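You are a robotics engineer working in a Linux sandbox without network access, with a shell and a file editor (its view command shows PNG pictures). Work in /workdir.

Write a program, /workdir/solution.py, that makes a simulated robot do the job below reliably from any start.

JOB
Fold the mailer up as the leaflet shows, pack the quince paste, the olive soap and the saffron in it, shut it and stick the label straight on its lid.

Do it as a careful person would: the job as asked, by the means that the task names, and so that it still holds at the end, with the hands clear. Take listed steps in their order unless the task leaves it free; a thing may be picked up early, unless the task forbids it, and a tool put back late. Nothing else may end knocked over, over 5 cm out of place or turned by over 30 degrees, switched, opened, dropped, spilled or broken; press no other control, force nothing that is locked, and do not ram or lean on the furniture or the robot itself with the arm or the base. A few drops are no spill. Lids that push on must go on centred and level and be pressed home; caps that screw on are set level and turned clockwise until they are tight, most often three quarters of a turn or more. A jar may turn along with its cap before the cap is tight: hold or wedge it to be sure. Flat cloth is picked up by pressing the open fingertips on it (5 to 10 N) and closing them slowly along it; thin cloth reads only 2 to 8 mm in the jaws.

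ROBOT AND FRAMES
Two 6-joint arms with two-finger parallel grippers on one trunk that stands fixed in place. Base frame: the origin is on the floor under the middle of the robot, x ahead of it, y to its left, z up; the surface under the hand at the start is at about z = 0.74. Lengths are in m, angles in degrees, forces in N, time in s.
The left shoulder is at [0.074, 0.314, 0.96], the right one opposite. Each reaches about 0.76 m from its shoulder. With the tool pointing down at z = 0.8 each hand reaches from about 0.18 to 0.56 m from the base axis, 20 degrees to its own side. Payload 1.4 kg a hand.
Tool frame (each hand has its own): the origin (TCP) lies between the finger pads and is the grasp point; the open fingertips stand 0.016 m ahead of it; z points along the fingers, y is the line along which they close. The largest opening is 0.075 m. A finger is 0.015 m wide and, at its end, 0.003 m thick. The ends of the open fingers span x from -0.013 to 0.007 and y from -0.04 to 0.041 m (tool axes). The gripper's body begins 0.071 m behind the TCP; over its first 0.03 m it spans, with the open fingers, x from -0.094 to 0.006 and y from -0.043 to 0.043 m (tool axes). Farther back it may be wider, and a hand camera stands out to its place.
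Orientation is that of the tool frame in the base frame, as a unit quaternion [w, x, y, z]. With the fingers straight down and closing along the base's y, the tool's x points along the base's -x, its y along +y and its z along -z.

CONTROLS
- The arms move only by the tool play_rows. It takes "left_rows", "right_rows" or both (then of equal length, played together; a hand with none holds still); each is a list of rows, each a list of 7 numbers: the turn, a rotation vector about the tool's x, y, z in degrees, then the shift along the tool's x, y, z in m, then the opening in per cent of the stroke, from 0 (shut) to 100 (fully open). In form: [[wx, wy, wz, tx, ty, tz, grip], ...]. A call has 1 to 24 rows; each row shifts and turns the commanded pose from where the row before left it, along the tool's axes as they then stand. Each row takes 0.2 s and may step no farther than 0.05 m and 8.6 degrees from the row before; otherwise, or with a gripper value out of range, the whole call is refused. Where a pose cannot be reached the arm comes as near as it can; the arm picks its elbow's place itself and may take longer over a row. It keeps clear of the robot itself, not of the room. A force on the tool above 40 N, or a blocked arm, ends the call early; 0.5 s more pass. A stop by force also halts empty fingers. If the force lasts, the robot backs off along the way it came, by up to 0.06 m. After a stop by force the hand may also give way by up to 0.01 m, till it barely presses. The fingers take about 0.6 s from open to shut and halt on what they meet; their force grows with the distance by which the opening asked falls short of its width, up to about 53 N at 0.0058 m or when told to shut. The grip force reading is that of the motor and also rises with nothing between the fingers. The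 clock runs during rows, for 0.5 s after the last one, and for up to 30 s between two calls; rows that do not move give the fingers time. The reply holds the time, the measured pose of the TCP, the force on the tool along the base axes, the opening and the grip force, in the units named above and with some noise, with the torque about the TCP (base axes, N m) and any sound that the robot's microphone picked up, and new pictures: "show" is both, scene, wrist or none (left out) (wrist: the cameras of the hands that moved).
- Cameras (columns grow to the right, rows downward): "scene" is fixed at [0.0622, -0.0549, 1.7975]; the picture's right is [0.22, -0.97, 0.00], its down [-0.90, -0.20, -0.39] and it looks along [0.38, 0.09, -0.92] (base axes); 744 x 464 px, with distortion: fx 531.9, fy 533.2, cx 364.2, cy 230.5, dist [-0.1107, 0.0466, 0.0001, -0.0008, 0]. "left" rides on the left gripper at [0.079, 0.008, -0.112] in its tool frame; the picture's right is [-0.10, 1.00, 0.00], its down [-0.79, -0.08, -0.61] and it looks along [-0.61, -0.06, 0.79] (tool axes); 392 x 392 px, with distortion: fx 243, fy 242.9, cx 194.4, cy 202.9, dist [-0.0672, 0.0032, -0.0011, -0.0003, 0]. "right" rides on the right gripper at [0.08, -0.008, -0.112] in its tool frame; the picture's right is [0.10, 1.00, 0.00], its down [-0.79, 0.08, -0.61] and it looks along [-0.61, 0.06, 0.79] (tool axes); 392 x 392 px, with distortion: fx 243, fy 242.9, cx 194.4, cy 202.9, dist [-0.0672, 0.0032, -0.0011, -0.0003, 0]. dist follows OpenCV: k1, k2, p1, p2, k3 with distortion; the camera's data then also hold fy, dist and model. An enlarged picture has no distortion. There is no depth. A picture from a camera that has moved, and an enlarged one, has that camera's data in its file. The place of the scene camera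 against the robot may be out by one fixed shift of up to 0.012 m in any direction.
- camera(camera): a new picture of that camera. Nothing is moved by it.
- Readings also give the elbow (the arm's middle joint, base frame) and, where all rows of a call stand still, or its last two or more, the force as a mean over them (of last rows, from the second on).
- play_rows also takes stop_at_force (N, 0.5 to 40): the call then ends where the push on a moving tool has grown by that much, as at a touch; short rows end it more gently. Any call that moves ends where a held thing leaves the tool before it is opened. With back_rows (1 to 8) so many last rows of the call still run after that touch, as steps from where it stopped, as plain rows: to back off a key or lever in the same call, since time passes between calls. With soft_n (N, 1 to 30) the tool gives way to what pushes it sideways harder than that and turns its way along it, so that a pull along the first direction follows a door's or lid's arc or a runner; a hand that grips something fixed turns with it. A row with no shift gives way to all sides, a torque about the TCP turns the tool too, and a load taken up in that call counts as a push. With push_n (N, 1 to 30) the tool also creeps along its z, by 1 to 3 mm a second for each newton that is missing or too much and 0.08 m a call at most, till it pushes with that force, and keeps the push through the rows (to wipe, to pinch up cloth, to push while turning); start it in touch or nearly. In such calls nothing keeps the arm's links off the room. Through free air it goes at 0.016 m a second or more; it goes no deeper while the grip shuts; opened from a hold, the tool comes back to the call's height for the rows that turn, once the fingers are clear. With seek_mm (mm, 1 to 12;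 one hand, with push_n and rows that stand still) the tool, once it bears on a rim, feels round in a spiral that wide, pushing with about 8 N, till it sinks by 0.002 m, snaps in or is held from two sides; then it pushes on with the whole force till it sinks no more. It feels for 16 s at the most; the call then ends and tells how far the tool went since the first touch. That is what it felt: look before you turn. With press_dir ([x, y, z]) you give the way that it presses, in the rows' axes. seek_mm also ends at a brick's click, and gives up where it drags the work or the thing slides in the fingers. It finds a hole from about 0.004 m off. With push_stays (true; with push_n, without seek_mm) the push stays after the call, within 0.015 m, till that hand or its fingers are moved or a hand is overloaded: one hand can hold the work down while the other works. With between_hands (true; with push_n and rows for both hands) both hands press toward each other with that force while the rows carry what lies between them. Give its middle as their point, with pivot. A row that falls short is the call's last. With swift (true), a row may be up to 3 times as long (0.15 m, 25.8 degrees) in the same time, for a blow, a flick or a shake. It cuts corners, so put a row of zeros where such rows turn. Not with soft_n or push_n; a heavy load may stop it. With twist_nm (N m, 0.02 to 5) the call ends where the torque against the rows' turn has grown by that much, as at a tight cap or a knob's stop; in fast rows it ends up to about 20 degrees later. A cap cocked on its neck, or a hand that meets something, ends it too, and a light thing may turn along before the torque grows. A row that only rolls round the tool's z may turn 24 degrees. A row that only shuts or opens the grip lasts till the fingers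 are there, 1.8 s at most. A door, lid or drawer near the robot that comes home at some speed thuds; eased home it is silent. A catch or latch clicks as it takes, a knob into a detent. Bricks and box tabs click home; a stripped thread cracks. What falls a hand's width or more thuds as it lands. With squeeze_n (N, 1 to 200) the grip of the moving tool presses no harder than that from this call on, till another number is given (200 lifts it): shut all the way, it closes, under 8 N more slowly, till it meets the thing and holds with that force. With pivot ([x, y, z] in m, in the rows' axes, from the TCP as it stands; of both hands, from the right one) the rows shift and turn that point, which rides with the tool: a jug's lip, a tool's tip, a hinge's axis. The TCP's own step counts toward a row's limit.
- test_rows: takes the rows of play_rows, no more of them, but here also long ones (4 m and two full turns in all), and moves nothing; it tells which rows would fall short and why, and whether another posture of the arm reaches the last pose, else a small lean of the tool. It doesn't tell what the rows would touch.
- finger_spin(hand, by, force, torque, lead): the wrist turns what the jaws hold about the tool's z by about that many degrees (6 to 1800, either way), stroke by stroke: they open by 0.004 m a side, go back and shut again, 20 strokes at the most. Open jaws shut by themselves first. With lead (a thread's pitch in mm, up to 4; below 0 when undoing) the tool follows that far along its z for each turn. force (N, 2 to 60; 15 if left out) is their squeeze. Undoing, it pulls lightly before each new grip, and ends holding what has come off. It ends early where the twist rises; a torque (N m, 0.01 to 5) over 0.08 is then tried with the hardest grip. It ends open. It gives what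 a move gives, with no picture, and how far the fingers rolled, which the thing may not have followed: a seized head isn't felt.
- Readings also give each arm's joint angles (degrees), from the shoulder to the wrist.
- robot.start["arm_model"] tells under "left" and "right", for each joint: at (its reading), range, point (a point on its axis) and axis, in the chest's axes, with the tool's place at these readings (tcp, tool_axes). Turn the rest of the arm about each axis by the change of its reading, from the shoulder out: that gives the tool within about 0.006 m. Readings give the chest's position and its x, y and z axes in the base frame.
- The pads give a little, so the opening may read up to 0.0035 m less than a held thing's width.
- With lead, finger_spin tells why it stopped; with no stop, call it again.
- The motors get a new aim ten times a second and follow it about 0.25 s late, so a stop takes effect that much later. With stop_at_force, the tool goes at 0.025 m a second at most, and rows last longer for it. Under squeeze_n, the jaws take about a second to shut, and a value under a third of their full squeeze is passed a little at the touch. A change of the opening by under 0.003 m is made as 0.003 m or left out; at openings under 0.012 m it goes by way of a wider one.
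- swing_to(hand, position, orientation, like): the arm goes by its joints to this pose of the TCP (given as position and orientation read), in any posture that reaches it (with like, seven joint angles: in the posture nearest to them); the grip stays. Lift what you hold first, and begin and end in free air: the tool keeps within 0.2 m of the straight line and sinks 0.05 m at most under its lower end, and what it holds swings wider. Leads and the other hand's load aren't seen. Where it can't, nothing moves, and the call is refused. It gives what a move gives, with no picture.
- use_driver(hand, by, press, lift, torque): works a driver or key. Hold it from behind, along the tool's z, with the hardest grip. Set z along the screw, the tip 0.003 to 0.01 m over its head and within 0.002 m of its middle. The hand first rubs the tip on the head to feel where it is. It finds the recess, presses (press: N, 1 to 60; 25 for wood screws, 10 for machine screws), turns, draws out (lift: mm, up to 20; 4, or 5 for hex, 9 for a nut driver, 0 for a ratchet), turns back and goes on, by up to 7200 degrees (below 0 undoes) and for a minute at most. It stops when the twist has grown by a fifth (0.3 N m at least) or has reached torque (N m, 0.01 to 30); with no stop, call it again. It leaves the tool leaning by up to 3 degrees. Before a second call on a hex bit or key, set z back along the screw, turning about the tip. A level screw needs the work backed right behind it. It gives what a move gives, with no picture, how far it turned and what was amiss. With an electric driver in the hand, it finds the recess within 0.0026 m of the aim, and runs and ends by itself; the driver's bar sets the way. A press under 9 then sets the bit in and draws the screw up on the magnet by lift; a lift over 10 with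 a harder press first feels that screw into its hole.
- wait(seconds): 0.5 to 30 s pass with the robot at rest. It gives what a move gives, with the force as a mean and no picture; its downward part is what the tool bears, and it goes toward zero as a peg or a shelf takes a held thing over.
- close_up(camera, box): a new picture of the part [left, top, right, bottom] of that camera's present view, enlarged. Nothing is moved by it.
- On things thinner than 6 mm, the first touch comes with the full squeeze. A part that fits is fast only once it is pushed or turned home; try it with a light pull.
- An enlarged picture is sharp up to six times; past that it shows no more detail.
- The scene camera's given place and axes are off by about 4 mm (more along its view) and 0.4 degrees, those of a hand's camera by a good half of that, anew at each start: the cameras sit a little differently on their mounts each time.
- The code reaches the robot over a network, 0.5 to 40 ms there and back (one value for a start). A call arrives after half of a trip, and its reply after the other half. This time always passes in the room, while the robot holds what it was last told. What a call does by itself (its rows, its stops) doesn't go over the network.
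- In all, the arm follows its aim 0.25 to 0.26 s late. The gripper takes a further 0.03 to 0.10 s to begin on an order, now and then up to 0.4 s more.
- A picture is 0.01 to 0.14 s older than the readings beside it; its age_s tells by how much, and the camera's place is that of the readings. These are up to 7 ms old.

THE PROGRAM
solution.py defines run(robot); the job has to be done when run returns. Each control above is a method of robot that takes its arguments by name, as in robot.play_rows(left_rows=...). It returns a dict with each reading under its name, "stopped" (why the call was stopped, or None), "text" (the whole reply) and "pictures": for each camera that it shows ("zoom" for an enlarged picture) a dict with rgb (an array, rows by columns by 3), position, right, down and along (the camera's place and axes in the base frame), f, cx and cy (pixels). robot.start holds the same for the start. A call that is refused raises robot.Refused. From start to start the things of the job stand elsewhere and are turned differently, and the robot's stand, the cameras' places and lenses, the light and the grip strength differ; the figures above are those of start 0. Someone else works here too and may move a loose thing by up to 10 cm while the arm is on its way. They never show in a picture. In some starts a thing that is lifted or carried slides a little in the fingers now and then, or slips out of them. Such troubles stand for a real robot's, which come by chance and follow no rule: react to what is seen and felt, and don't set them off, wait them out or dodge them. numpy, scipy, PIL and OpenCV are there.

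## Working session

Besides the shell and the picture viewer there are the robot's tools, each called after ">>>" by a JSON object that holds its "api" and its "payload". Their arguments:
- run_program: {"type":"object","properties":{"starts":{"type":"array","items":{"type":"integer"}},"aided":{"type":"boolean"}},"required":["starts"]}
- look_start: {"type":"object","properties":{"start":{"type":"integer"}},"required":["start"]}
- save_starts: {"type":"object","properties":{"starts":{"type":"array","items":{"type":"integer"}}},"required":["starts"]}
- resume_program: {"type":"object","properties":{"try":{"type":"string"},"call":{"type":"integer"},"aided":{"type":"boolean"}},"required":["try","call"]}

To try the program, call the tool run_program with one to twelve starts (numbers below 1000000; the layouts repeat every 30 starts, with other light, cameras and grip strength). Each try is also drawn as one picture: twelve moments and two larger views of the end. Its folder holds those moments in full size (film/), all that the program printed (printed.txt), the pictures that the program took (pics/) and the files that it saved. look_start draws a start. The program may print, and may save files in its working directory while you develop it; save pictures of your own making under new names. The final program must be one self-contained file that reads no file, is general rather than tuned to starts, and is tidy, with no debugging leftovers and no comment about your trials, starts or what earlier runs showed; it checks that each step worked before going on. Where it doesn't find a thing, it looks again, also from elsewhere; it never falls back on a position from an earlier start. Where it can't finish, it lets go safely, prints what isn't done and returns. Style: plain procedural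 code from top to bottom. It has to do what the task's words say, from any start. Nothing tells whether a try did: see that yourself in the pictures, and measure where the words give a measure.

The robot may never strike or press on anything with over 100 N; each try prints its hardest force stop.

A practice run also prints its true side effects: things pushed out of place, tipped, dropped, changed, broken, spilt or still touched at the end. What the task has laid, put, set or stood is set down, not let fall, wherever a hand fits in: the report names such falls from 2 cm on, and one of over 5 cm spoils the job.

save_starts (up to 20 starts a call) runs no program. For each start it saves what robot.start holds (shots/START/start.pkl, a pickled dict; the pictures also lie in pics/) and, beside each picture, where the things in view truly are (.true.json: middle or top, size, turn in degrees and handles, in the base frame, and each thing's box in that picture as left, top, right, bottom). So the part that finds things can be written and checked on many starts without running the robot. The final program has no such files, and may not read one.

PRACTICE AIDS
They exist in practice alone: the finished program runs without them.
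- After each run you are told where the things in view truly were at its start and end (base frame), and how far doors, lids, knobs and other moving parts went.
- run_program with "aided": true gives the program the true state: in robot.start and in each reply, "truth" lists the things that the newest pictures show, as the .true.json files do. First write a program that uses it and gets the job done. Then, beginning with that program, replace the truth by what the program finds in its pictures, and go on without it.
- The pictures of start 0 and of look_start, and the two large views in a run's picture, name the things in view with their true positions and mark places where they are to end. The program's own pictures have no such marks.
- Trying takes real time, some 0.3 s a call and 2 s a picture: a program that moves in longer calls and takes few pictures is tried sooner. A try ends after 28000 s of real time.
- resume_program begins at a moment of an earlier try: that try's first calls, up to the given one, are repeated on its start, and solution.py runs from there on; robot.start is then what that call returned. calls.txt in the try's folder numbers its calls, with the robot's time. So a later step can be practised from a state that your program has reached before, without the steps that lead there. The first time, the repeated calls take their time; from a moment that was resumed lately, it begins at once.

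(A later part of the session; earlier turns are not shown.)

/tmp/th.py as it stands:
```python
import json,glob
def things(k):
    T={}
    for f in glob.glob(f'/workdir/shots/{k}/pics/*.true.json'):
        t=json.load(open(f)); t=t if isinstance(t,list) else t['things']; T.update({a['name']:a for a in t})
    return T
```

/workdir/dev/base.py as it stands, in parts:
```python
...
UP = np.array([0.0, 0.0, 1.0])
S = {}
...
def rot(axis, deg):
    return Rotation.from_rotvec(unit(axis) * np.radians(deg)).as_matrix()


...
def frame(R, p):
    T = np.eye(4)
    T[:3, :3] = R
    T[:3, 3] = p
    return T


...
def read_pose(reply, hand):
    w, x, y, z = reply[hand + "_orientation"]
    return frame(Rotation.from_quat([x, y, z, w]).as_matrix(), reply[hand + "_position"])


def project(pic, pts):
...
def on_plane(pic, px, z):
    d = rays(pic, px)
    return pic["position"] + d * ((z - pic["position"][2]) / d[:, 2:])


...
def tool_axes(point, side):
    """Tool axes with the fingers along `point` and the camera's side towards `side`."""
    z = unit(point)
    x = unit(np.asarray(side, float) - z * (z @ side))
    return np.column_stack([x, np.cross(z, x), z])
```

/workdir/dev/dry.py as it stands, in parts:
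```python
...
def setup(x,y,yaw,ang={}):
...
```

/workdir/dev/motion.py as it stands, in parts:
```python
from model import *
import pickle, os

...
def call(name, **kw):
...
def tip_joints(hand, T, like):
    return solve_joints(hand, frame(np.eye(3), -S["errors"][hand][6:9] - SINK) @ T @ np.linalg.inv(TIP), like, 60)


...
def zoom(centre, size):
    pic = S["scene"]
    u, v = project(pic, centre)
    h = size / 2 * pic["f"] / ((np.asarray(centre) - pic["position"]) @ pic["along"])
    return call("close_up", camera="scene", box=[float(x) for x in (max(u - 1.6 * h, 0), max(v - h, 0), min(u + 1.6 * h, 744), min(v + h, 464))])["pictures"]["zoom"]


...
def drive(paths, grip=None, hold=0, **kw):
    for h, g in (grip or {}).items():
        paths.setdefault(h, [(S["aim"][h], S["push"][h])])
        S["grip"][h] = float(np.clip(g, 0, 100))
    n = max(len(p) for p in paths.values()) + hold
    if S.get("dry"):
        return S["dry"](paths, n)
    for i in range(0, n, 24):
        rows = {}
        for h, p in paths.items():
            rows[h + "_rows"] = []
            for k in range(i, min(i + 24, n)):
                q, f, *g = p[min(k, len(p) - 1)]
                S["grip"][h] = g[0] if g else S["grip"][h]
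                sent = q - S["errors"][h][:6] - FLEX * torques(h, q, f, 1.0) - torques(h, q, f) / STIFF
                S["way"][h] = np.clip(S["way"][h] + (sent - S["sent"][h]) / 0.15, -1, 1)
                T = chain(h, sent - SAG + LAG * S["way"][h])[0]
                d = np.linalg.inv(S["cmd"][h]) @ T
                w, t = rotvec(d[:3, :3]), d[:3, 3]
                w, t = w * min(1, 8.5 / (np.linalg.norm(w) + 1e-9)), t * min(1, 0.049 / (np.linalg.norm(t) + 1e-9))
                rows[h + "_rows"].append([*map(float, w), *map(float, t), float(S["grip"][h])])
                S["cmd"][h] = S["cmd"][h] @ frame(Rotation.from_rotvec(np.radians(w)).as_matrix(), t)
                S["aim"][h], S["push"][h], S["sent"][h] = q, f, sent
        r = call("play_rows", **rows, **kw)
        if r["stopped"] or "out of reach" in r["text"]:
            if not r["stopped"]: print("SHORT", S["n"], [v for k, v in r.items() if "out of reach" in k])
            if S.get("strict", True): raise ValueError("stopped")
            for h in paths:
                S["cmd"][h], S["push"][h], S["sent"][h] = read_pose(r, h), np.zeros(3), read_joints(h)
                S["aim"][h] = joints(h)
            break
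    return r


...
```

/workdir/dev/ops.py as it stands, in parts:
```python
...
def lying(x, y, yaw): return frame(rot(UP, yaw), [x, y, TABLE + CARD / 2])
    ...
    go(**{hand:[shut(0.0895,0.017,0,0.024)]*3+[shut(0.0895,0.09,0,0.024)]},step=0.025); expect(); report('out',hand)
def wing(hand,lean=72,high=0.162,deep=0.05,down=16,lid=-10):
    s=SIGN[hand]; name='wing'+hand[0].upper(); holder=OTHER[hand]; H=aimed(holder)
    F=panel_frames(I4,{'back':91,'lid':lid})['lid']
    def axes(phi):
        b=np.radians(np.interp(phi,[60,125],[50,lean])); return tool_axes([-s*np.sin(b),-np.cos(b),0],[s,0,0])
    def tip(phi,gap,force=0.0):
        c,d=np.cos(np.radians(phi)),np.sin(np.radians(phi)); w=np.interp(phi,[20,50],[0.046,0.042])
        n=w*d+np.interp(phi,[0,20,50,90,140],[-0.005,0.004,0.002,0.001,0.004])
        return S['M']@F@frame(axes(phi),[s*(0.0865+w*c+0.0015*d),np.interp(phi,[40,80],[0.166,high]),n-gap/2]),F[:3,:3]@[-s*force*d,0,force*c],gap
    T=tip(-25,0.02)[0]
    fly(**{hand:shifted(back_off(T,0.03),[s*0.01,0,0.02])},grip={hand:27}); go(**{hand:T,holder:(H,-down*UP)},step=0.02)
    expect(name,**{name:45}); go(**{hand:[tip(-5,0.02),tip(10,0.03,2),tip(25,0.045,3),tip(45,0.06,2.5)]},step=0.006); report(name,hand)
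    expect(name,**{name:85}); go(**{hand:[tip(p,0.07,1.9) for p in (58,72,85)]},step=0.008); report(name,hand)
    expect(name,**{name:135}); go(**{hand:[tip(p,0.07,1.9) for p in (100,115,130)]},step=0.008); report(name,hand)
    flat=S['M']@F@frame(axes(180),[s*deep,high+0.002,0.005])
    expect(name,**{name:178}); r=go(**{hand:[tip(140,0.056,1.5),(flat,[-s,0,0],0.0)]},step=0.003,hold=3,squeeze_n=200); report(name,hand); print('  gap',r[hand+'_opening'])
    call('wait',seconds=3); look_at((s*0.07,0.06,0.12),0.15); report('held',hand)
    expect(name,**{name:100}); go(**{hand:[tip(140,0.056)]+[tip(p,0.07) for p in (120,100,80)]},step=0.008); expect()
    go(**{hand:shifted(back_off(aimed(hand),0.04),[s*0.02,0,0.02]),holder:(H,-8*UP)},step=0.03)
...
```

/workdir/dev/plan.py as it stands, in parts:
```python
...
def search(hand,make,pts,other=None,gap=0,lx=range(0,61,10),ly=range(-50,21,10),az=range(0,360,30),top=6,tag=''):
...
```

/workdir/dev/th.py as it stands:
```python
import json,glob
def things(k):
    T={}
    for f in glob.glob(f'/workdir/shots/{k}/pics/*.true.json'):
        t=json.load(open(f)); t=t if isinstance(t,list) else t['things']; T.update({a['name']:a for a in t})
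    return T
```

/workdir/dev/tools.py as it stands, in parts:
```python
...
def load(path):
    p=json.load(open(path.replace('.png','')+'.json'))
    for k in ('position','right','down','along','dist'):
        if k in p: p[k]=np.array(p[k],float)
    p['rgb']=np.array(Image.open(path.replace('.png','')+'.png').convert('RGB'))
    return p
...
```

```bash
cd /workdir && cat dev/exp.py dev/last.py dev/dry.py dev/d.py dev/view.py dev/tools.py; cat solution.py; cat /tmp/l /tmp/f; cat runs/069_start10/log.txt; cat runs/069_start10/calls.txt | tail -12
```

```text
"""python3 dev/exp.py RUN N 'code': writes an experiment into solution.py; its prints go to log.txt."""
import sys,textwrap
run,n,code=sys.argv[1:4]
start=f"restore(robot,'{run}',{n})" if run!='-' else "begin(robot)"
open('/workdir/solution.py','w').write(f'''import sys,traceback
sys.path.insert(0,'/workdir/dev')
from ops import *
from vision import *
def run(robot):
    out=sys.stdout; sys.stdout=open('log.txt','w',buffering=1); np.set_printoptions(precision=1,suppress=True)
    {start}
    try:
{textwrap.indent(code,'        ')}
    except Exception: print(traceback.format_exc()[-700:])
    finally: dump(); sys.stdout=out
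''')
"""python3 dev/last.py [i j k ...]: prints the last run's log and tiles those of its zoom pictures."""
import sys,glob; sys.path.insert(0,'/workdir/dev')
from tools import *
d=sorted(glob.glob('/workdir/runs/*'))[-1]; print(d); print(open(d+'/log.txt').read())
f=sorted(glob.glob(d+'/pics/*.png')); print(len(f),'pics')
if sys.argv[1:]:
    f=[f[int(i)] for i in sys.argv[1:] if -len(f)<=int(i)<len(f)]; sheet(f,2,labels=[x[-12:] for x in f],scale=0.75)
"""python3 dev/dry.py x y yaw [function ...]: runs steps of dev/ops.py without a robot and prints near misses."""
import sys; sys.path.insert(0,'/workdir/dev')
from view import *
import types, re
FEED=np.load('/workdir/dev/feeders.npy')
def setup(x,y,yaw,ang={}):
    st=pickle.load(open('/workdir/shots/28/start.pkl','rb'))
    begin(types.SimpleNamespace(start=st)); S['M']=frame(rot(UP,yaw),[x,y,0.7415]); S['ang']=dict(ang); S['rows']=0; S['pics']=[]
    for h,s in (('left',1),('right',-1)): S['aim'][h]=best_joints(h,frame(tool_axes(-UP,[-1,0,0]),[0.28,0.36*s,0.97]))[0]
    def dry(paths,n):
        worst={}; S['rows']+=n+2.5; moving=S.get('moving',())
        for k in sorted(set(range(0,n,3))|{n-1}):
            for h,p in paths.items():
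                S['aim'][h],S['push'][h],*g=p[min(k,len(p)-1)]
                if g: S['grip'][h]=g[0]
            if moving and k<n-1: 
                ang=dict(S['ang'])
            else: ang={**S['ang'],**S.get('goal',{})}
            for w in '' if S.get('carrying') else clear(S['aim'],S['M'],ang,{h:S['grip'][h]*0.00075 for h in HANDS},limit=0.004,extra={'feeder':FEED}).split():
                a,d=w.split(':')
                if moving and k<n-1 and a.split('/')[1] in moving: continue
                worst[a]=min(worst.get(a,99),int(d))
        lim=[f'{h[0]}:{np.array([q for q,*_ in p])[:,j].min():.0f}..{np.array([q for q,*_ in p])[:,j].max():.0f}(J{j})' for h,p in paths.items() for j in range(6) if any(q[j]<S['arm'][h]['range'][j][0]+(28 if j==2 else 8) or q[j]>S['arm'][h]['range'][j][1]-8 for q,*_ in p)]
        if worst or lim: print(f'   [{n} rows]',' '.join(f'{a}:{d}' for a,d in worst.items()),*lim)
        return S['reply']
    S['dry']=dry
def snap():
    S['pics'].append(draw(S['aim'],S['M'],{**S['ang'],**S.get('goal',{})},{h:S['grip'][h]*0.00075 for h in HANDS}))
    Image.fromarray(np.vstack(S['pics'])).save('/tmp/z.png')
"""python3 dev/d.py 'list of (x,y,yaw)' 'angles' 'code' [all]: dry run with a short summary of near misses."""
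import sys; sys.path.insert(0,'/workdir/dev')
from dry import *
from ops import *
import io,contextlib
BOX=dict(front=87,back=91,tuck=20,lid=-12,**{k+n:v for n in 'LR' for k,v in dict(fear=90,bear=90,outer=90,top=80,inner=100).items()})
for x,y,yaw,*arg in eval(sys.argv[1]):
  setup(x,y,yaw,eval(sys.argv[2])); f=io.StringIO(); err=''
  try:
    with contextlib.redirect_stdout(f): exec(sys.argv[3])
  except ValueError as e: err=str(e)
  L=f.getvalue().splitlines(); W={}
  for i,l in enumerate(L):
    if 'rows]' in l:
      tag=next((m for m in L[i:] if m.startswith('--')),'')[3:]
      for w in l.split(']')[1].split():
        if ('tip' in w or 'fin' in w) and len(sys.argv)<5: continue
        a,d=w.split(':')
        if '(J' in d: W[(w,tag)]=0
        else: W[(a,tag)]=min(W.get((a,tag),99),int(d))
  print('==',x,y,yaw,arg,f"{S['rows']*0.2:.0f}s",' '.join(f'{a}@{t}:{d}' for (a,t),d in W.items()),err)
"""Offline clearance check and drawing of planned poses."""
from motion import *
from scipy.spatial import ConvexHull, cKDTree
import pickle
from PIL import Image

def _box(x0,x1,y0,y1,z0,z1): return np.array([(x,y,z) for x in (x0,x1) for y in (y0,y1) for z in (z0,z1)])
def _cyl(a,b,r,n=10):
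    a,b=np.array(a,float),np.array(b,float); d=unit(b-a); u=unit(np.cross(d,[0.3,0.5,0.81])); v=np.cross(d,u)
    return np.array([p+r*(np.cos(t)*u+np.sin(t)*v) for p in (a,b) for t in np.arange(n)*2*np.pi/n])
def hand_parts(gap):
    out={}
    for s in (1,-1):
        lv=lambda z,x0,t,t0=0:[(x,s*(gap/2+y),z) for x in (x0,0.006) for y in (t0,t)]
        out[f'tip{s}']=np.array(lv(0,-0.008,0.003)+lv(-0.03,-0.028,0.007))
        out[f'fin{s}']=np.array(lv(-0.03,-0.028,0.007)+lv(-0.055,-0.052,0.017,0.002))
        out[f'root{s}']=np.array(lv(-0.055,-0.052,0.017,0.002)+lv(-0.073,-0.092,0.024,0.004)+lv(-0.087,-0.092,0.024,0.004))
    out['body']=_box(-0.094,0.006,-0.043,0.043,-0.108,-0.083)
    out['motor']=_cyl((-0.044,0,-0.108),(-0.044,0,-0.16),0.032)
    out['stick']=_cyl((-0.01,0,-0.14),(0.08,0,-0.14),0.009)
    out['cam']=_box(0.066,0.104,-0.022,0.022,-0.152,-0.116)
    return out
def arm_parts(hand,q,gap=0):
    T,p,a=chain(hand,q); T=T@TIP
    out={k:apply(T,v) for k,v in hand_parts(gap).items()}
    if S.get('load',{}).get(hand) is not None: out['load']=apply(T,S['load'][hand])
    z=T[:3,2]; c=apply(T,[-0.044,0,-0.1823]); u=unit(p[4]-c)
    out['yoke']=np.vstack([_cyl(c-0.03*u,c+0.04*u,0.025),_cyl(c+0.015*z,c+0.035*z,0.031)])
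    out['wrist']=np.vstack([_cyl(p[3]-0.04*a[3],p[3]+0.04*a[3],0.031),_cyl(p[4],p[4]+0.025*u,0.029)])
    out['nose']=_cyl(p[4],p[4]+0.06*u,0.030)
    out['fore']=_cyl(p[2],p[3],0.036); out['upper']=_cyl(p[1],p[2],0.04)
    return out
def surface(v,step=0.006):
    h=ConvexHull(v); pts=[]
    for t in v[h.simplices]:
        n=int(max(np.linalg.norm(t-np.roll(t,1,0),axis=1))/step)+1
        i,j=np.triu_indices(n+1); a,b=i/n,(n-j)/n
        pts.append(t[0]+np.outer(a,t[1]-t[0])+np.outer(b,t[2]-t[0]))
    return np.vstack(pts)
def card_pts(M,ang,step=0.004):
    F=panel_frames(M,ang); out={}
    for k,p in PANELS.items():
        poly=np.array(p[3],np.float32); lo,hi=poly.min(0),poly.max(0)
        g=[(x,y,0) for x in np.linspace(lo[0],hi[0],int((hi[0]-lo[0])/step)+2) for y in np.linspace(lo[1],hi[1],int((hi[1]-lo[1])/step)+2) if cv2.pointPolygonTest(poly,(x,y),True)>=-5e-4]
        out[k]=g
    return {k:apply(F[k],g) for k,g in out.items()}
_flat=None
def cards(M,ang):
    global _flat
    if _flat is None: _flat=card_pts(np.eye(4),{})
    F=panel_frames(M,ang)
    return {k:apply(F[k],g) for k,g in _flat.items()}
def sdist(v,pts):
    e=ConvexHull(v).equations
    return (pts@e[:,:3].T+e[:,3]).max(1).min()
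def clear(qs,M,ang,gaps={},limit=0.008,extra={}):
    """Near misses (mm) of the hands with card, table, robot plate and each other."""
    C=cards(M,ang); out=[]; parts={h:arm_parts(h,q,gaps.get(h,0)) for h,q in qs.items()}
    for h,P in parts.items():
        for n,v in P.items():
            if n[:3]!='tip' and v[:,2].min()-TABLE<limit and n[:3] not in('fin','roo'): out.append((h[0],n,'table',v[:,2].min()-TABLE))
            for k,g in {**C,**extra}.items():
                if np.linalg.norm(g.mean(0)-v.mean(0))>0.45: continue
                d=sdist(v,g)-0.0015
                if d<(0.015 if k=='feeder' else limit if n[:3] not in('tip','fin') else -0.002): out.append((h[0],n,k,d))
            if n!='upper':
                s=surface(v,0.02); d=np.maximum(s[:,0]-0.157,np.abs(s[:,2]-0.87)-0.025).min()
                if d<0.02: out.append((h[0],n,'plate',d))
    if len(parts)==2:
        best=(1,)
        for n,v in parts['left'].items():
            for m,w in parts['right'].items():
                if np.linalg.norm(w.mean(0)-v.mean(0))<0.3:
                    d=sdist(v,surface(w,0.012))
                    if d<best[0]: best=(d,n,m)
        if best[0]<0.035: out.append(('ARMS',best[1],best[2],best[0]))
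    return ' '.join(f'{a}.{b}/{c}:{d*1000:.0f}' for a,b,c,d in out)
def draw(qs,M,ang,gaps={},size=420,span=0.62,views=((0,90),(0,0),(90,0),(35,35))):
    F=panel_frames(M,ang); Mi=np.linalg.inv(M); faces=[]
    for k,p in PANELS.items(): faces.append((apply(Mi@F[k],[(*x,0) for x in p[3]]),(200,160,110)))
    for h,q in qs.items():
        for n,v in arm_parts(h,q,gaps.get(h,0)).items():
            if n=='upper': continue
            v=apply(Mi,v)
            for t in v[ConvexHull(v).simplices]: faces.append((t,(90,120,230) if h=='left' else (230,90,90)))
    ims=[]
    for az,el in views:
        R=rot([1,0,0],el-90)@rot(UP,-az); im=np.full((size,size,3),255,np.uint8)
        for f,c in sorted(faces,key=lambda f:(f[0]@R.T)[:,2].mean()):
            g=(f-[0,0.02,0.08])@R.T; n=np.cross(g[1]-g[0],g[2]-g[0]); sh=0.55+0.45*abs(unit(n+1e-12)@unit([0.3,0.4,0.86]))
            px=np.round(np.c_[g[:,0],-g[:,1]]/span*size+size/2).astype(np.int32)
            cv2.fillPoly(im,[px],tuple(int(x*sh) for x in c))
            if c[0]==200: cv2.polylines(im,[px],True,(0,0,0))
        ims.append(im)
    return np.hstack(ims)
def offline(x=0.42,y=0.10,yaw=-90):
    st=pickle.load(open('/workdir/shots/28/start.pkl','rb')); arm_setup(st)
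    S['M']=frame(rot(UP,yaw),[x,y,0.7415])
def Q(h,T):
    q,m=best_joints(h,T)
    if m>1e-3 or q[2]<22: print('  !! unreachable',h,round(m,3),q.round())
    return q
import json, numpy as np, cv2
from PIL import Image
def load(path):
    p=json.load(open(path.replace('.png','')+'.json'))
    for k in ('position','right','down','along','dist'):
        if k in p: p[k]=np.array(p[k],float)
    p['rgb']=np.array(Image.open(path.replace('.png','')+'.png').convert('RGB'))
    return p
def sheet(ims,cols,out='/tmp/z.png',scale=1.0,labels=None):
    ims=[np.array(Image.open(i).convert('RGB')) if isinstance(i,str) else i for i in ims]
    if scale!=1: ims=[cv2.resize(i,None,fx=scale,fy=scale,interpolation=cv2.INTER_AREA if scale<1 else cv2.INTER_CUBIC) for i in ims]
    h=max(i.shape[0] for i in ims); w=max(i.shape[1] for i in ims)
    rows=-(-len(ims)//cols)
    W=np.zeros((h*rows,w*cols,3),np.uint8)
    for j,i in enumerate(ims):
        if i.ndim==2: i=np.dstack([i]*3)
        y,x=(j//cols)*h,(j%cols)*w
        W[y:y+i.shape[0],x:x+i.shape[1]]=i
        if labels: cv2.putText(W,str(labels[j]),(x+4,y+16),0,0.55,(0,255,255),2 if w>500 else 1)
    Image.fromarray(W).save(out)
import sys,traceback
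sys.path.insert(0,'/workdir/dev')
from ops import *
from vision import *
def run(robot):
    out=sys.stdout; sys.stdout=open('log.txt','w',buffering=1); np.set_printoptions(precision=1,suppress=True)
    restore(robot,'068_start10',345)
    try:

        shut_lid(); go(left=shifted(aimed('left'),[-0.12,0,0.03]),step=0.03); call('wait',seconds=5); look_at((0,0,0.1),0.22); report('end'); checkpoint()

    except Exception: print(traceback.format_exc()[-700:])
    finally: dump(); sys.stdout=out
#!/bin/bash
cd /workdir; python3 dev/last.py "$@" | sed -E 's/(fear|bear|inner|outer|top)[LR]:[0-9]* ?//g'
#!/bin/bash
sed -E 's/[lr]\.(tip|fin|root)-?1\/(front|lid|wing[LR])[^ ]* //g; s/np.float64//'
347 lid |l p[-10, 33, 152] e[-2, 1, -1] F[-1, 5, 5] |M [395, 104, 741] -91 t0 back:90 front:89 innerL:98 outerL:90 topL:81 topR:80 tuck:115 wingL:100 wingR:93
  gap 0.0463 0.0454
349 lid |l p[-9, 3, 136] e[-1, 3, 4] F[-2, 1, 6] |M [395, 104, 741] -91 t0 back:91 front:89 innerL:98 lid:20 outerL:90 topL:81 topR:80 tuck:115 wingL:100 wingR:93
  gap 0.0465 0.0476
351 lid |l p[-9, -20, 104] e[-1, 2, 3] F[0, 1, 3] |M [397, 104, 741] -91 t0 back:91 fearL:90 front:89 innerL:98 lid:45 outerL:90 topL:81 tuck:115 wingL:100 wingR:93
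  gap 0.0502 0.051
353 lid |l p[-9, -22, 84] e[0, 3, 1] F[0, 0, 5] |M [401, 103, 741] -90 t0 back:91 fearL:90 front:89 innerL:98 lid:61 outerL:90 topL:81 tuck:115 wingL:100 wingR:93
  gap 0.0533 0.0547
call 354 stopped: stopped in row 4 (left hand): the held thing left the tool; the commanded pose is now the measured one
0.03]),step=0.03); call('wait',seconds=5); look_at((0,0,0.1),0.22); report('end'); checkpoint()
    ~~~~~~~~^^
  File "/workdir/dev/ops.py", line 315, in shut_lid
    expect('lid',lid=72,tuck=100); go(left=press(72,4.5),step=0.004); check('in')
                                   ~~^^^^^^^^^^^^^^^^^^^^^^^^^^^^^^^
  File "/workdir/dev/motion.py", line 242, in go
    return drive({h: track(h, w if isinstance(w, list) else [w], step, turn) for h, w in (("left", left), ("right", right)) if w is not None}, **kw)
  File "/workdir/dev/motion.py", line 233, in drive
    if S.get("strict", True): raise ValueError("stopped")
                              ^^^^^^^^^^^^^^^^^^^^^^^^^^^
ValueError: stopped

343 635.1 s play_rows
344 640.0 s play_rows
345 640.0 s close_up
346 642.4 s play_rows
347 642.4 s close_up
348 645.0 s play_rows
349 645.0 s close_up
350 647.3 s play_rows
351 647.3 s close_up
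352 648.8 s play_rows
353 648.8 s close_up
354 650.6 s play_rows
```

```bash
cd /workdir && python3 - <<'E'
import re
s=open('dev/motion.py').read()
s=s.replace("""    for i in range(0, n, 24):
        rows = {}""","""    i = 0
    while i < n:
        rows = {}""")
s=s.replace("""        r = call("play_rows", **rows, **kw)
""","""        r = call("play_rows", **rows, **kw)
        if "held thing" in (r["stopped"] or "") and not any(S.get("load", {}).get(h) is not None for h in paths):
            i += int(re.search(r"row (\\d+)", r["stopped"]).group(1)) - 1
            S["cmd"].update({h: read_pose(r, h) for h in paths})
            continue
        i += 24
""")
s=s.replace("import pickle, os","import pickle, os, re")
open('dev/motion.py','w').write(s)
s=open('dev/ops.py').read()
s=s.replace("def wing(hand,lean=72,high=0.162,deep=0.05,down=16,lid=-10)","def wing(hand,lean=50,high=0.176,deep=0.046,down=16,lid=-12)")
open('dev/ops.py','w').write(s)
E
```

```text
(no output)
```

>>> {"api": "resume_program", "payload": {"try": "068_start10", "call": 345, "aided": true}}

```text
start 10: the program ran to its end; ended at 668 s after 22 calls; force stops 0; side effects: none; picture: runs/070_start10/film.png
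truly, at the start (base frame, m): mailer middle [0.517, 0.128, 0.741], turned 13.0 degrees; quince paste middle [0.433, 0.536, 0.749], turned 103.0 degrees; mailer inside top [0.516, 0.132, 0.743], turned 13.0 degrees; olive soap middle [0.586, 0.528, 0.749], turned -175.0 degrees; saffron middle [0.407, -0.254, 0.748], turned -112.0 degrees; label middle [0.505, -0.18, 0.815], turned -90.0 degrees; mailer left inner wall middle [0.325, 0.085, 0.741], turned to 0.0 degrees (shut 90.0, open 0.0); mailer left wall top middle [0.359, 0.092, 0.741], turned to 0.0 degrees (shut 90.0, open 0.0); mailer left lid wing middle [0.376, 0.272, 0.741], turned to 0.0 degrees (shut 90.0, open 0.0); mailer left front ear middle [0.425, 0.02, 0.741], turned to -0.0 degrees (shut 90.0, open 0.0); mailer left back ear middle [0.387, 0.186, 0.741], turned to 0.0 degrees (shut 90.0, open 0.0); mailer left outer wall middle [0.394, 0.1, 0.741], turned to -0.0 degrees (shut 90.0, open 0.0); mailer lid middle [0.479, 0.295, 0.741], turned to -0.0 degrees (shut 90.0, open 0.0); mailer tuck flap middle [0.462, 0.374, 0.741], turned to -0.0 degrees (shut 90.0, open 0.0); mailer back wall middle [0.498, 0.212, 0.741], turned to -0.0 degrees (shut 90.0, open 0.0); mailer front wall middle [0.536, 0.044, 0.741], turned to 0.0 degrees (shut 90.0, open 0.0)
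truly, at the end (base frame, m): mailer middle [0.405, 0.103, 0.741], turned -90.0 degrees; quince paste middle [0.409, 0.099, 0.752], turned -2.0 degrees; label middle [0.505, -0.18, 0.815], turned -90.0 degrees; mailer left wall top middle [0.405, 0.193, 0.807], turned to 81.1 degrees (shut 90.0, open 0.0); mailer left front ear middle [0.375, 0.193, 0.773], turned to 89.5 degrees (shut 90.0, open 0.0); mailer left lid wing middle [0.407, 0.181, 0.781], turned to 98.4 degrees (shut 90.0, open 0.0); mailer left outer wall middle [0.405, 0.196, 0.774], turned to 89.6 degrees (shut 90.0, open 0.0); mailer left inner wall middle [0.405, 0.189, 0.776], turned to 98.2 degrees (shut 90.0, open 0.0); mailer right wall top middle [0.404, 0.012, 0.807], turned to 79.4 degrees (shut 90.0, open 0.0); mailer lid middle [0.405, 0.103, 0.804], turned to 91.4 degrees (shut 90.0, open 0.0); mailer right front ear middle [0.373, 0.013, 0.773], turned to 89.5 degrees (shut 90.0, open 0.0); mailer front wall middle [0.35, 0.103, 0.774], turned to 89.3 degrees (shut 90.0, open 0.0); mailer right outer wall middle [0.404, 0.009, 0.774], turned to 89.7 degrees (shut 90.0, open 0.0); mailer tuck flap middle [0.353, 0.103, 0.773], turned to 88.2 degrees (shut 90.0, open 0.0); mailer right inner wall middle [0.404, 0.016, 0.776], turned to 99.9 degrees (shut 90.0, open 0.0); mailer right lid wing middle [0.405, 0.022, 0.78], turned to 93.2 degrees (shut 90.0, open 0.0)
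truly, parts that move: mailer left inner wall turns from 90 (shut) to 0 (open) degrees: 0 at the start, 0 to 98.2 on the way, 98.2 at the end; mailer left wall top turns from 90 (shut) to 0 (open) degrees: 0 at the start, 0 to 81.1 on the way, 81.1 at the end; mailer left lid wing turns from 90 (shut) to 0 (open) degrees: 0 at the start, 0 to 99.6 on the way, 98.4 at the end; mailer left front ear turns from 90 (shut) to 0 (open) degrees: -0 at the start, -0 to 89.5 on the way, 89.5 at the end; mailer left back ear turns from 90 (shut) to 0 (open) degrees: 0 at the start, 0 to 0 on the way, 0 at the end; mailer left outer wall turns from 90 (shut) to 0 (open) degrees: -0 at the start, -0 to 89.6 on the way, 89.6 at the end; mailer lid turns from 90 (shut) to 0 (open) degrees: -0 at the start, -12.5 to 91.4 on the way, 91.4 at the end; mailer tuck flap turns from 90 (shut) to 0 (open) degrees: -0 at the start, -0 to 115.1 on the way, 88.2 at the end
```

```bash
/tmp/l -4 -3 -2 -1
```

```text
/workdir/runs/070_start10
347 lid |l p[-10, 33, 152] e[-2, 1, -1] F[-1, 5, 5] |M [395, 104, 741] -91 t0 back:90 front:89 tuck:115 wingL:100 wingR:93
  gap 0.0463 0.0454
349 lid |l p[-9, 3, 136] e[-2, 3, 4] F[-1, 1, 5] |M [395, 104, 741] -91 t0 back:91 front:89 lid:20 tuck:115 wingL:100 wingR:93
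  gap 0.0465 0.0476
351 lid |l p[-8, -19, 103] e[-1, 2, 2] F[0, 2, 3] |M [397, 104, 741] -91 t0 back:91 front:89 lid:46 tuck:115 wingL:100 wingR:93
  gap 0.0504 0.051
353 lid |l p[-8, -21, 84] e[0, 3, 1] F[0, 0, 6] |M [401, 104, 741] -91 t0 back:91 front:89 lid:60 tuck:115 wingL:100 wingR:93
  gap 0.0538 0.0547
call 354 stopped: stopped in row 4 (left hand): the held thing left the tool; the commanded pose is now the measured one
356 in |l p[-10, -33, 88] e[-1, 8, -1] F[1, 1, 3] |M [405, 103, 741] -90 t0 back:91 front:89 lid:69 tuck:104 wingL:100 wingR:93
  gap 0.0455 0.044
358 down |l p[-13, -38, 70] e[-5, 2, -3] F[-2, -5, 6] |M [405, 103, 741] -90 t0 back:91 front:89 lid:91 tuck:88 wingL:98 wingR:93
  gap 0.045 0.044
360 shut |l p[-13, -39, 70] e[-6, 2, -3] F[0, -3, 13] |M [405, 103, 741] -90 t0 back:91 front:89 lid:91 tuck:88 wingL:98 wingR:93
  gap 0.045 0.044
362 easing |l p[-9, -39, 84] e[-1, 1, 2] F[0, -1, -3] |M [405, 103, 741] -90 t0 back:91 front:89 lid:91 tuck:88 wingL:98
  gap 0.0452 0.044
364 off |l p[-7, -61, 165] e[1, 0, 2] F[-1, 0, -4] |M [405, 103, 741] -90 t0 back:91 front:89 lid:91 tuck:88 wingL:98 wingR:93
  gap 0.0452 0.044
367 end |M [405, 103, 741] -90 t0 front:89 lid:91 wingL:98
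checkpoint 367

11 pics
```

View /tmp/z.png

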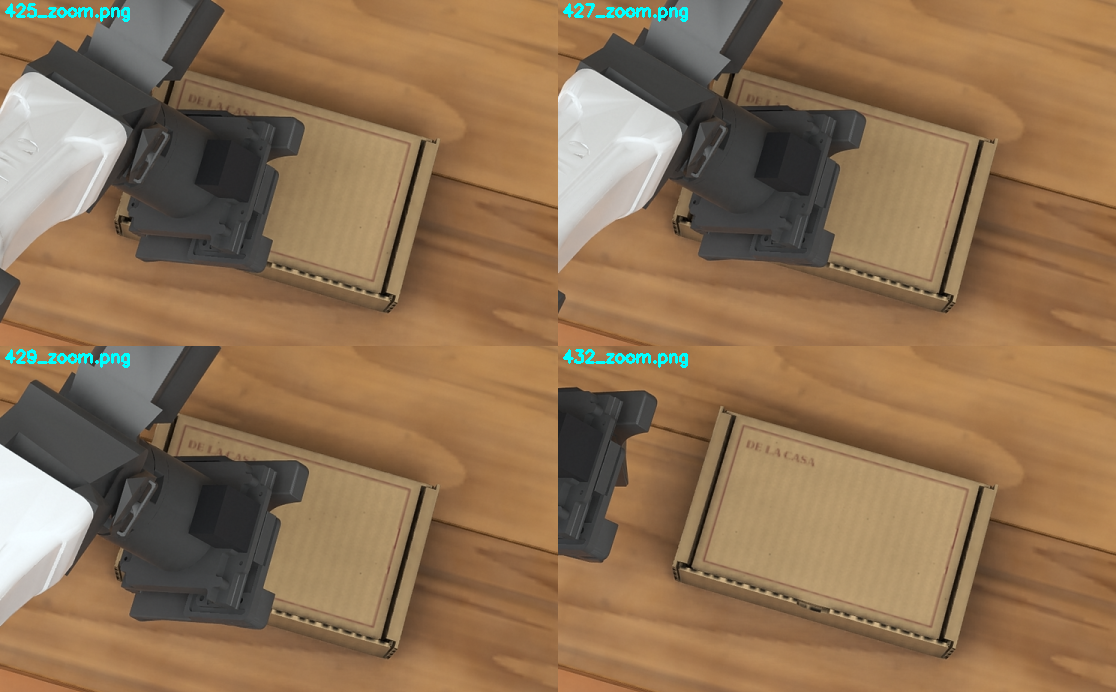

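```bash
cd /workdir; python3 - <<'E'
import sys; sys.path.insert(0,'dev')
from th import *
import json
for k in (10,28,3):
    print(k,[t for t in json.load(open(f'shots/{k}/pics/'+[f for f in __import__('os').listdir(f'shots/{k}/pics') if 'scene' in f and 'true' in f][0])) if 'label' in t['name']])
E
ls shots/10/pics pics | head -40
python3 dev/exp.py 070_start10 367 "
fly(left=parked('left'),right=parked('right'),hold=1)
zoom([0.53,-0.18,0.8],0.16); print([t for t in S['truth'] if 'label' in t['name']])
zoom([0.7,0.0,0.74],0.5)
G=S['gauge']@frame(rot(UP,0),[0.505,-0.18,0.815]); print(G[:3,3])
for P,d in (([0.5,0.1,-0.85],0.12),([0.9,0.1,-0.3],0.1)):
    T=frame(tool_axes(P,[-1,0,0.5]),G[:3,3]-d*unit(P)-[0.03,0,0])
    try:
        fly(right=T,grip={'right':100},hold=1); snapshot('right')
    except ValueError as e: print(e)
"
```

```text
pics:

shots/10/pics:
000_left.json
000_left.png
000_left.true.json
000_right.json
000_right.png
000_right.true.json
000_scene.json
000_scene.png
000_scene.true.jsonTraceback (most recent call last):
  File "<stdin>", line 5, in <module>
TypeError: string indices must be integers, not 'str'
```

>>> {"api": "resume_program", "payload": {"try": "070_start10", "call": 367, "aided": true}}

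```text
start 10: the program ran to its end; ended at 676 s after 5 calls; force stops 0; side effects: none; picture: runs/071_start10/film.png
truly, at the start (base frame, m): mailer middle [0.517, 0.128, 0.741], turned 13.0 degrees; quince paste middle [0.433, 0.536, 0.749], turned 103.0 degrees; mailer inside top [0.516, 0.132, 0.743], turned 13.0 degrees; olive soap middle [0.586, 0.528, 0.749], turned -175.0 degrees; saffron middle [0.407, -0.254, 0.748], turned -112.0 degrees; label middle [0.505, -0.18, 0.815], turned -90.0 degrees; mailer left inner wall middle [0.325, 0.085, 0.741], turned to 0.0 degrees (shut 90.0, open 0.0); mailer left wall top middle [0.359, 0.092, 0.741], turned to 0.0 degrees (shut 90.0, open 0.0); mailer left lid wing middle [0.376, 0.272, 0.741], turned to 0.0 degrees (shut 90.0, open 0.0); mailer left front ear middle [0.425, 0.02, 0.741], turned to -0.0 degrees (shut 90.0, open 0.0); mailer left back ear middle [0.387, 0.186, 0.741], turned to 0.0 degrees (shut 90.0, open 0.0); mailer left outer wall middle [0.394, 0.1, 0.741], turned to -0.0 degrees (shut 90.0, open 0.0); mailer lid middle [0.479, 0.295, 0.741], turned to -0.0 degrees (shut 90.0, open 0.0); mailer tuck flap middle [0.462, 0.374, 0.741], turned to -0.0 degrees (shut 90.0, open 0.0); mailer back wall middle [0.498, 0.212, 0.741], turned to -0.0 degrees (shut 90.0, open 0.0); mailer front wall middle [0.536, 0.044, 0.741], turned to 0.0 degrees (shut 90.0, open 0.0)
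truly, at the end (base frame, m): mailer middle [0.405, 0.103, 0.741], turned -90.0 degrees; quince paste middle [0.409, 0.099, 0.752], turned -2.0 degrees; label middle [0.505, -0.18, 0.815], turned -90.0 degrees; label feeder middle [0.546, -0.18, 0.777], turned -90.0 degrees; mailer right wall top middle [0.404, 0.012, 0.807], turned to 79.4 degrees (shut 90.0, open 0.0); mailer right outer wall middle [0.404, 0.009, 0.774], turned to 89.7 degrees (shut 90.0, open 0.0); mailer right inner wall middle [0.404, 0.016, 0.776], turned to 99.9 degrees (shut 90.0, open 0.0); mailer right lid wing middle [0.405, 0.022, 0.78], turned to 93.2 degrees (shut 90.0, open 0.0); mailer lid middle [0.405, 0.103, 0.804], turned to 91.4 degrees (shut 90.0, open 0.0); mailer back wall middle [0.458, 0.102, 0.774], turned to 91.1 degrees (shut 90.0, open 0.0); mailer tuck flap middle [0.353, 0.103, 0.773], turned to 88.2 degrees (shut 90.0, open 0.0); mailer front wall middle [0.35, 0.103, 0.774], turned to 89.3 degrees (shut 90.0, open 0.0); mailer left wall top middle [0.405, 0.193, 0.807], turned to 81.1 degrees (shut 90.0, open 0.0); mailer left lid wing middle [0.407, 0.181, 0.781], turned to 98.4 degrees (shut 90.0, open 0.0); mailer left outer wall middle [0.405, 0.196, 0.774], turned to 89.6 degrees (shut 90.0, open 0.0); mailer left inner wall middle [0.405, 0.189, 0.776], turned to 98.2 degrees (shut 90.0, open 0.0)
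truly, parts that move: mailer left inner wall turns from 90 (shut) to 0 (open) degrees: 0 at the start, 0 to 98.2 on the way, 98.2 at the end; mailer left wall top turns from 90 (shut) to 0 (open) degrees: 0 at the start, 0 to 81.1 on the way, 81.1 at the end; mailer left lid wing turns from 90 (shut) to 0 (open) degrees: 0 at the start, 0 to 99.6 on the way, 98.4 at the end; mailer left front ear turns from 90 (shut) to 0 (open) degrees: -0 at the start, -0 to 89.5 on the way, 89.5 at the end; mailer left back ear turns from 90 (shut) to 0 (open) degrees: 0 at the start, 0 to 0 on the way, 0 at the end; mailer left outer wall turns from 90 (shut) to 0 (open) degrees: -0 at the start, -0 to 89.6 on the way, 89.6 at the end; mailer lid turns from 90 (shut) to 0 (open) degrees: -0 at the start, -12.5 to 91.4 on the way, 91.4 at the end; mailer tuck flap turns from 90 (shut) to 0 (open) degrees: -0 at the start, -0 to 115.1 on the way, 88.2 at the end
```

```bash
cd /workdir; /tmp/l 0 1 2 3; cat dev/th.py
```

```text
/workdir/runs/071_start10
[{'name': 'label', 'centre': [0.505, -0.18, 0.815], 'size': [0.056, 0.084, 0.0], 'yaw': -90.0, 'tilt': 0, 'foot_top_z': [0.814, 0.816]}]
[ 0.5 -0.2  0.8]
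('UNREACHABLE fly', 'right', np.float64(0.2152854088058784), array([  63.,   96.,  175.,  -88.,  165., -118.]))

4 pics
import json,glob
def things(k):
    T={}
    for f in glob.glob(f'/workdir/shots/{k}/pics/*.true.json'):
        t=json.load(open(f)); t=t if isinstance(t,list) else t['things']; T.update({a['name']:a for a in t})
    return T
```

View /tmp/z.png

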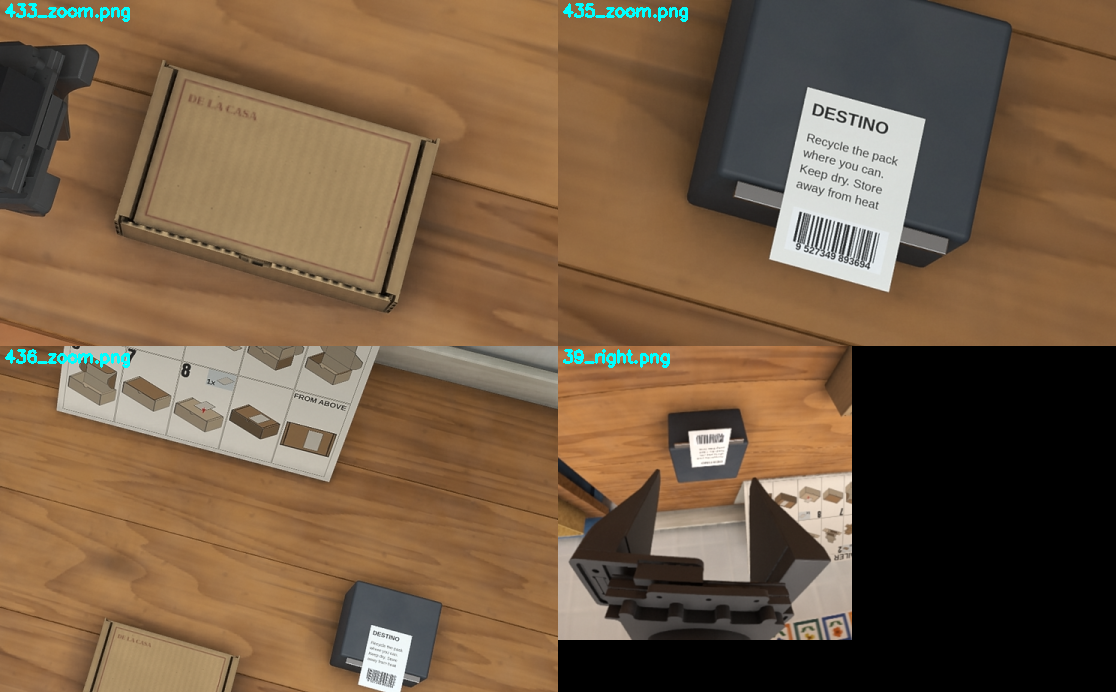

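```bash
cd /workdir; python3 - <<'E'
import sys; sys.path.insert(0,'dev')
from tools import *
from base import *
import glob
f=sorted(glob.glob('runs/071_start10/pics/*zoom.png'))[-1]
p=load(f)
c=on_plane(p,[[410,125]],0.741)[0]; print(c)
t=np.arange(-0.15,0.15,0.0003)
X,Y=np.meshgrid(t,t[300:700])
g=np.stack([c[0]-Y+0.01,c[1]-X+0.06,0*X+0.741],-1)
px=project(p,g).astype(np.float32)
im=cv2.remap(p['rgb'],px[...,0],px[...,1],cv2.INTER_CUBIC)
Image.fromarray(im).save('/tmp/z.png')
E
```

```text
[ 0.83837924 -0.01790708  0.741     ]
```

View /tmp/z.png

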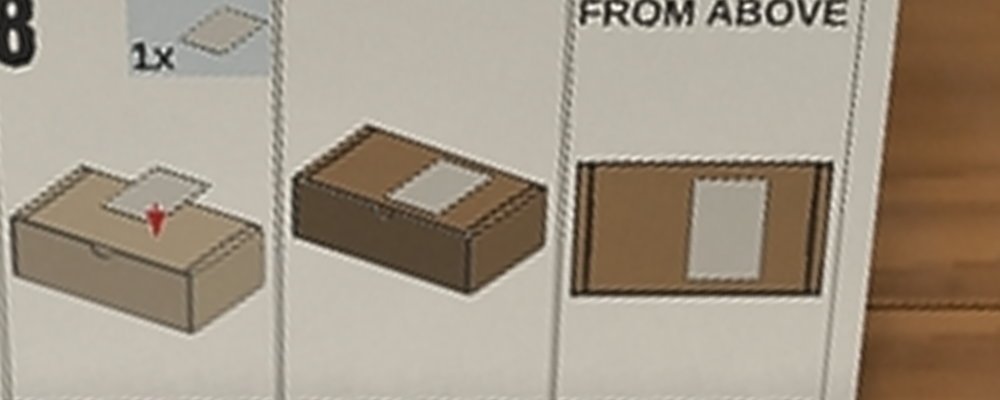

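```bash
cd /workdir; python3 - <<'E'
import sys; sys.path.insert(0,'dev')
from tools import *
from base import *
import glob
f=sorted(glob.glob('runs/071_start10/pics/*zoom.png'))[-2]
p=load(f)
c=np.array([0.505,-0.18,0.815])
t=np.arange(-0.08,0.08,0.00025)
X,Y=np.meshgrid(t,t)
g=np.stack([c[0]-Y,c[1]-X,0*X+0.815],-1)
px=project(p,g).astype(np.float32)
im=cv2.remap(p['rgb'],px[...,0],px[...,1],cv2.INTER_CUBIC)
h=load('runs/071_start10/pics/39_right.png')['rgb'][70:190,90:210]
h=cv2.resize(h,(640,640),interpolation=cv2.INTER_CUBIC)
Image.fromarray(np.hstack([im,h])).save('/tmp/z.png')
E
cat > /tmp/lab.py <<'E'
import sys; sys.path.insert(0,'/workdir/dev')
from dry import *
from ops import *
from th import things
setup(0.405,0.1,-90)
def grasp(p,psi,cam):
    R=rot([1,0,0],-p)@rot(UP,psi)
    return frame(R@tool_axes([0,1,0],[cam,0,0]),[0,-0.032,0.003])
Ls=[]
for k in range(30):
    t=things(k)['label']; Ls.append(frame(rot(UP,t['yaw']),t['centre']))
def margin(T):
    best=-99
    for roll in (-80,80,0):
        q,m=tip_joints('right',T,np.array([0,40,85,-30,90,roll]))
        if m<1e-3:
            lo,hi=S['arm']['right']['range'].T; best=max(best,min((q-lo).min(),(hi-q).min(),q[2]-20))
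    return best
print(S['arm']['right']['range'].tolist())
for cam in (1,-1):
  for p in (20,30,40,50):
    for psi in (-30,0,30,50):
        G=grasp(p,psi,cam); m=np.array([margin(L@G) for L in Ls]); 
        print(cam,p,psi,'place',[round(margin(lying(*b)@frame(np.eye(3),[0.019,0,0.07])@G)) for b in ((0.405,0.1,-90),(0.42,0.1,-75))],'bad',(m<6).sum(),np.nonzero(m<6)[0].tolist()[:12])
E
python3 /tmp/lab.py
```

```text
[[-148.0, 173.0], [-88.0, 118.0], [2.0, 175.0], [-88.0, 88.0], [2.0, 178.0], [-118.0, 118.0]]
1 20 -30 place [-99, 16] bad 8 [5, 6, 14, 16, 17, 18, 19, 20]
1 20 0 place [25, 40] bad 7 [4, 8, 14, 16, 19, 23, 25]
1 20 30 place [23, 14] bad 19 [0, 1, 2, 3, 4, 6, 7, 9, 10, 14, 15, 16]
1 20 50 place [4, 5] bad 20 [0, 2, 6, 7, 8, 9, 10, 13, 14, 15, 16, 17]
1 30 -30 place [-99, 24] bad 3 [5, 14, 20]
1 30 0 place [34, 46] bad 4 [6, 14, 16, 18]
1 30 30 place [40, 33] bad 9 [2, 6, 14, 15, 16, 17, 18, 19, 21]
1 30 50 place [17, 21] bad 15 [2, 6, 8, 9, 13, 14, 15, 16, 17, 18, 19, 21]
1 40 -30 place [-99, 30] bad 2 [5, 20]
1 40 0 place [43, 53] bad 3 [6, 14, 18]
1 40 30 place [50, 46] bad 10 [2, 6, 8, 13, 14, 16, 17, 18, 19, 21]
1 40 50 place [31, 37] bad 13 [2, 6, 8, 13, 14, 15, 16, 17, 18, 19, 21, 23]
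1 50 -30 place [-99, 16] bad 3 [5, 20, 22]
1 50 0 place [52, 60] bad 5 [2, 6, 14, 17, 18]
1 50 30 place [55, 53] bad 10 [2, 6, 8, 13, 14, 16, 17, 18, 19, 21]
1 50 50 place [42, 47] bad 13 [2, 6, 8, 13, 14, 15, 16, 17, 18, 19, 21, 23]
-1 20 -30 place [-99, -99] bad 21 [0, 5, 7, 8, 9, 10, 11, 12, 14, 15, 16, 17]
-1 20 0 place [-99, 10] bad 9 [4, 5, 7, 10, 15, 16, 20, 23, 27]
-1 20 30 place [9, 10] bad 7 [0, 7, 9, 15, 24, 27, 28]
-1 20 50 place [-99, 11] bad 11 [2, 6, 9, 14, 15, 17, 18, 20, 21, 24, 27]
-1 30 -30 place [-99, -99] bad 18 [0, 1, 5, 7, 9, 10, 11, 12, 14, 15, 16, 20]
-1 30 0 place [-99, 4] bad 7 [5, 9, 11, 15, 16, 20, 27]
-1 30 30 place [4, 15] bad 2 [15, 20]
-1 30 50 place [8, 18] bad 7 [2, 6, 15, 17, 18, 21, 27]
-1 40 -30 place [-99, -99] bad 17 [0, 1, 5, 7, 9, 10, 11, 12, 14, 15, 20, 22]
-1 40 0 place [-99, 0] bad 8 [5, 9, 11, 15, 20, 22, 24, 27]
-1 40 30 place [-99, 12] bad 3 [5, 15, 20]
-1 40 50 place [2, 15] bad 8 [2, 5, 6, 15, 17, 18, 20, 21]
-1 50 -30 place [-99, -99] bad 17 [0, 1, 3, 5, 7, 9, 10, 11, 12, 15, 20, 22]
-1 50 0 place [-99, -99] bad 8 [5, 9, 11, 15, 20, 22, 24, 27]
-1 50 30 place [-99, 10] bad 4 [5, 15, 20, 27]
-1 50 50 place [-99, 12] bad 7 [2, 5, 6, 17, 18, 20, 21]Traceback (most recent call last):
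  File "<stdin>", line 13, in <module>
  File "/workdir/dev/tools.py", line 4, in load
    p=json.load(open(path.replace('.png','')+'.json'))
                ~~~~^^^^^^^^^^^^^^^^^^^^^^^^^^^^^^^^^
FileNotFoundError: [Errno 2] No such file or directory: 'runs/071_start10/pics/39_right.json'
```

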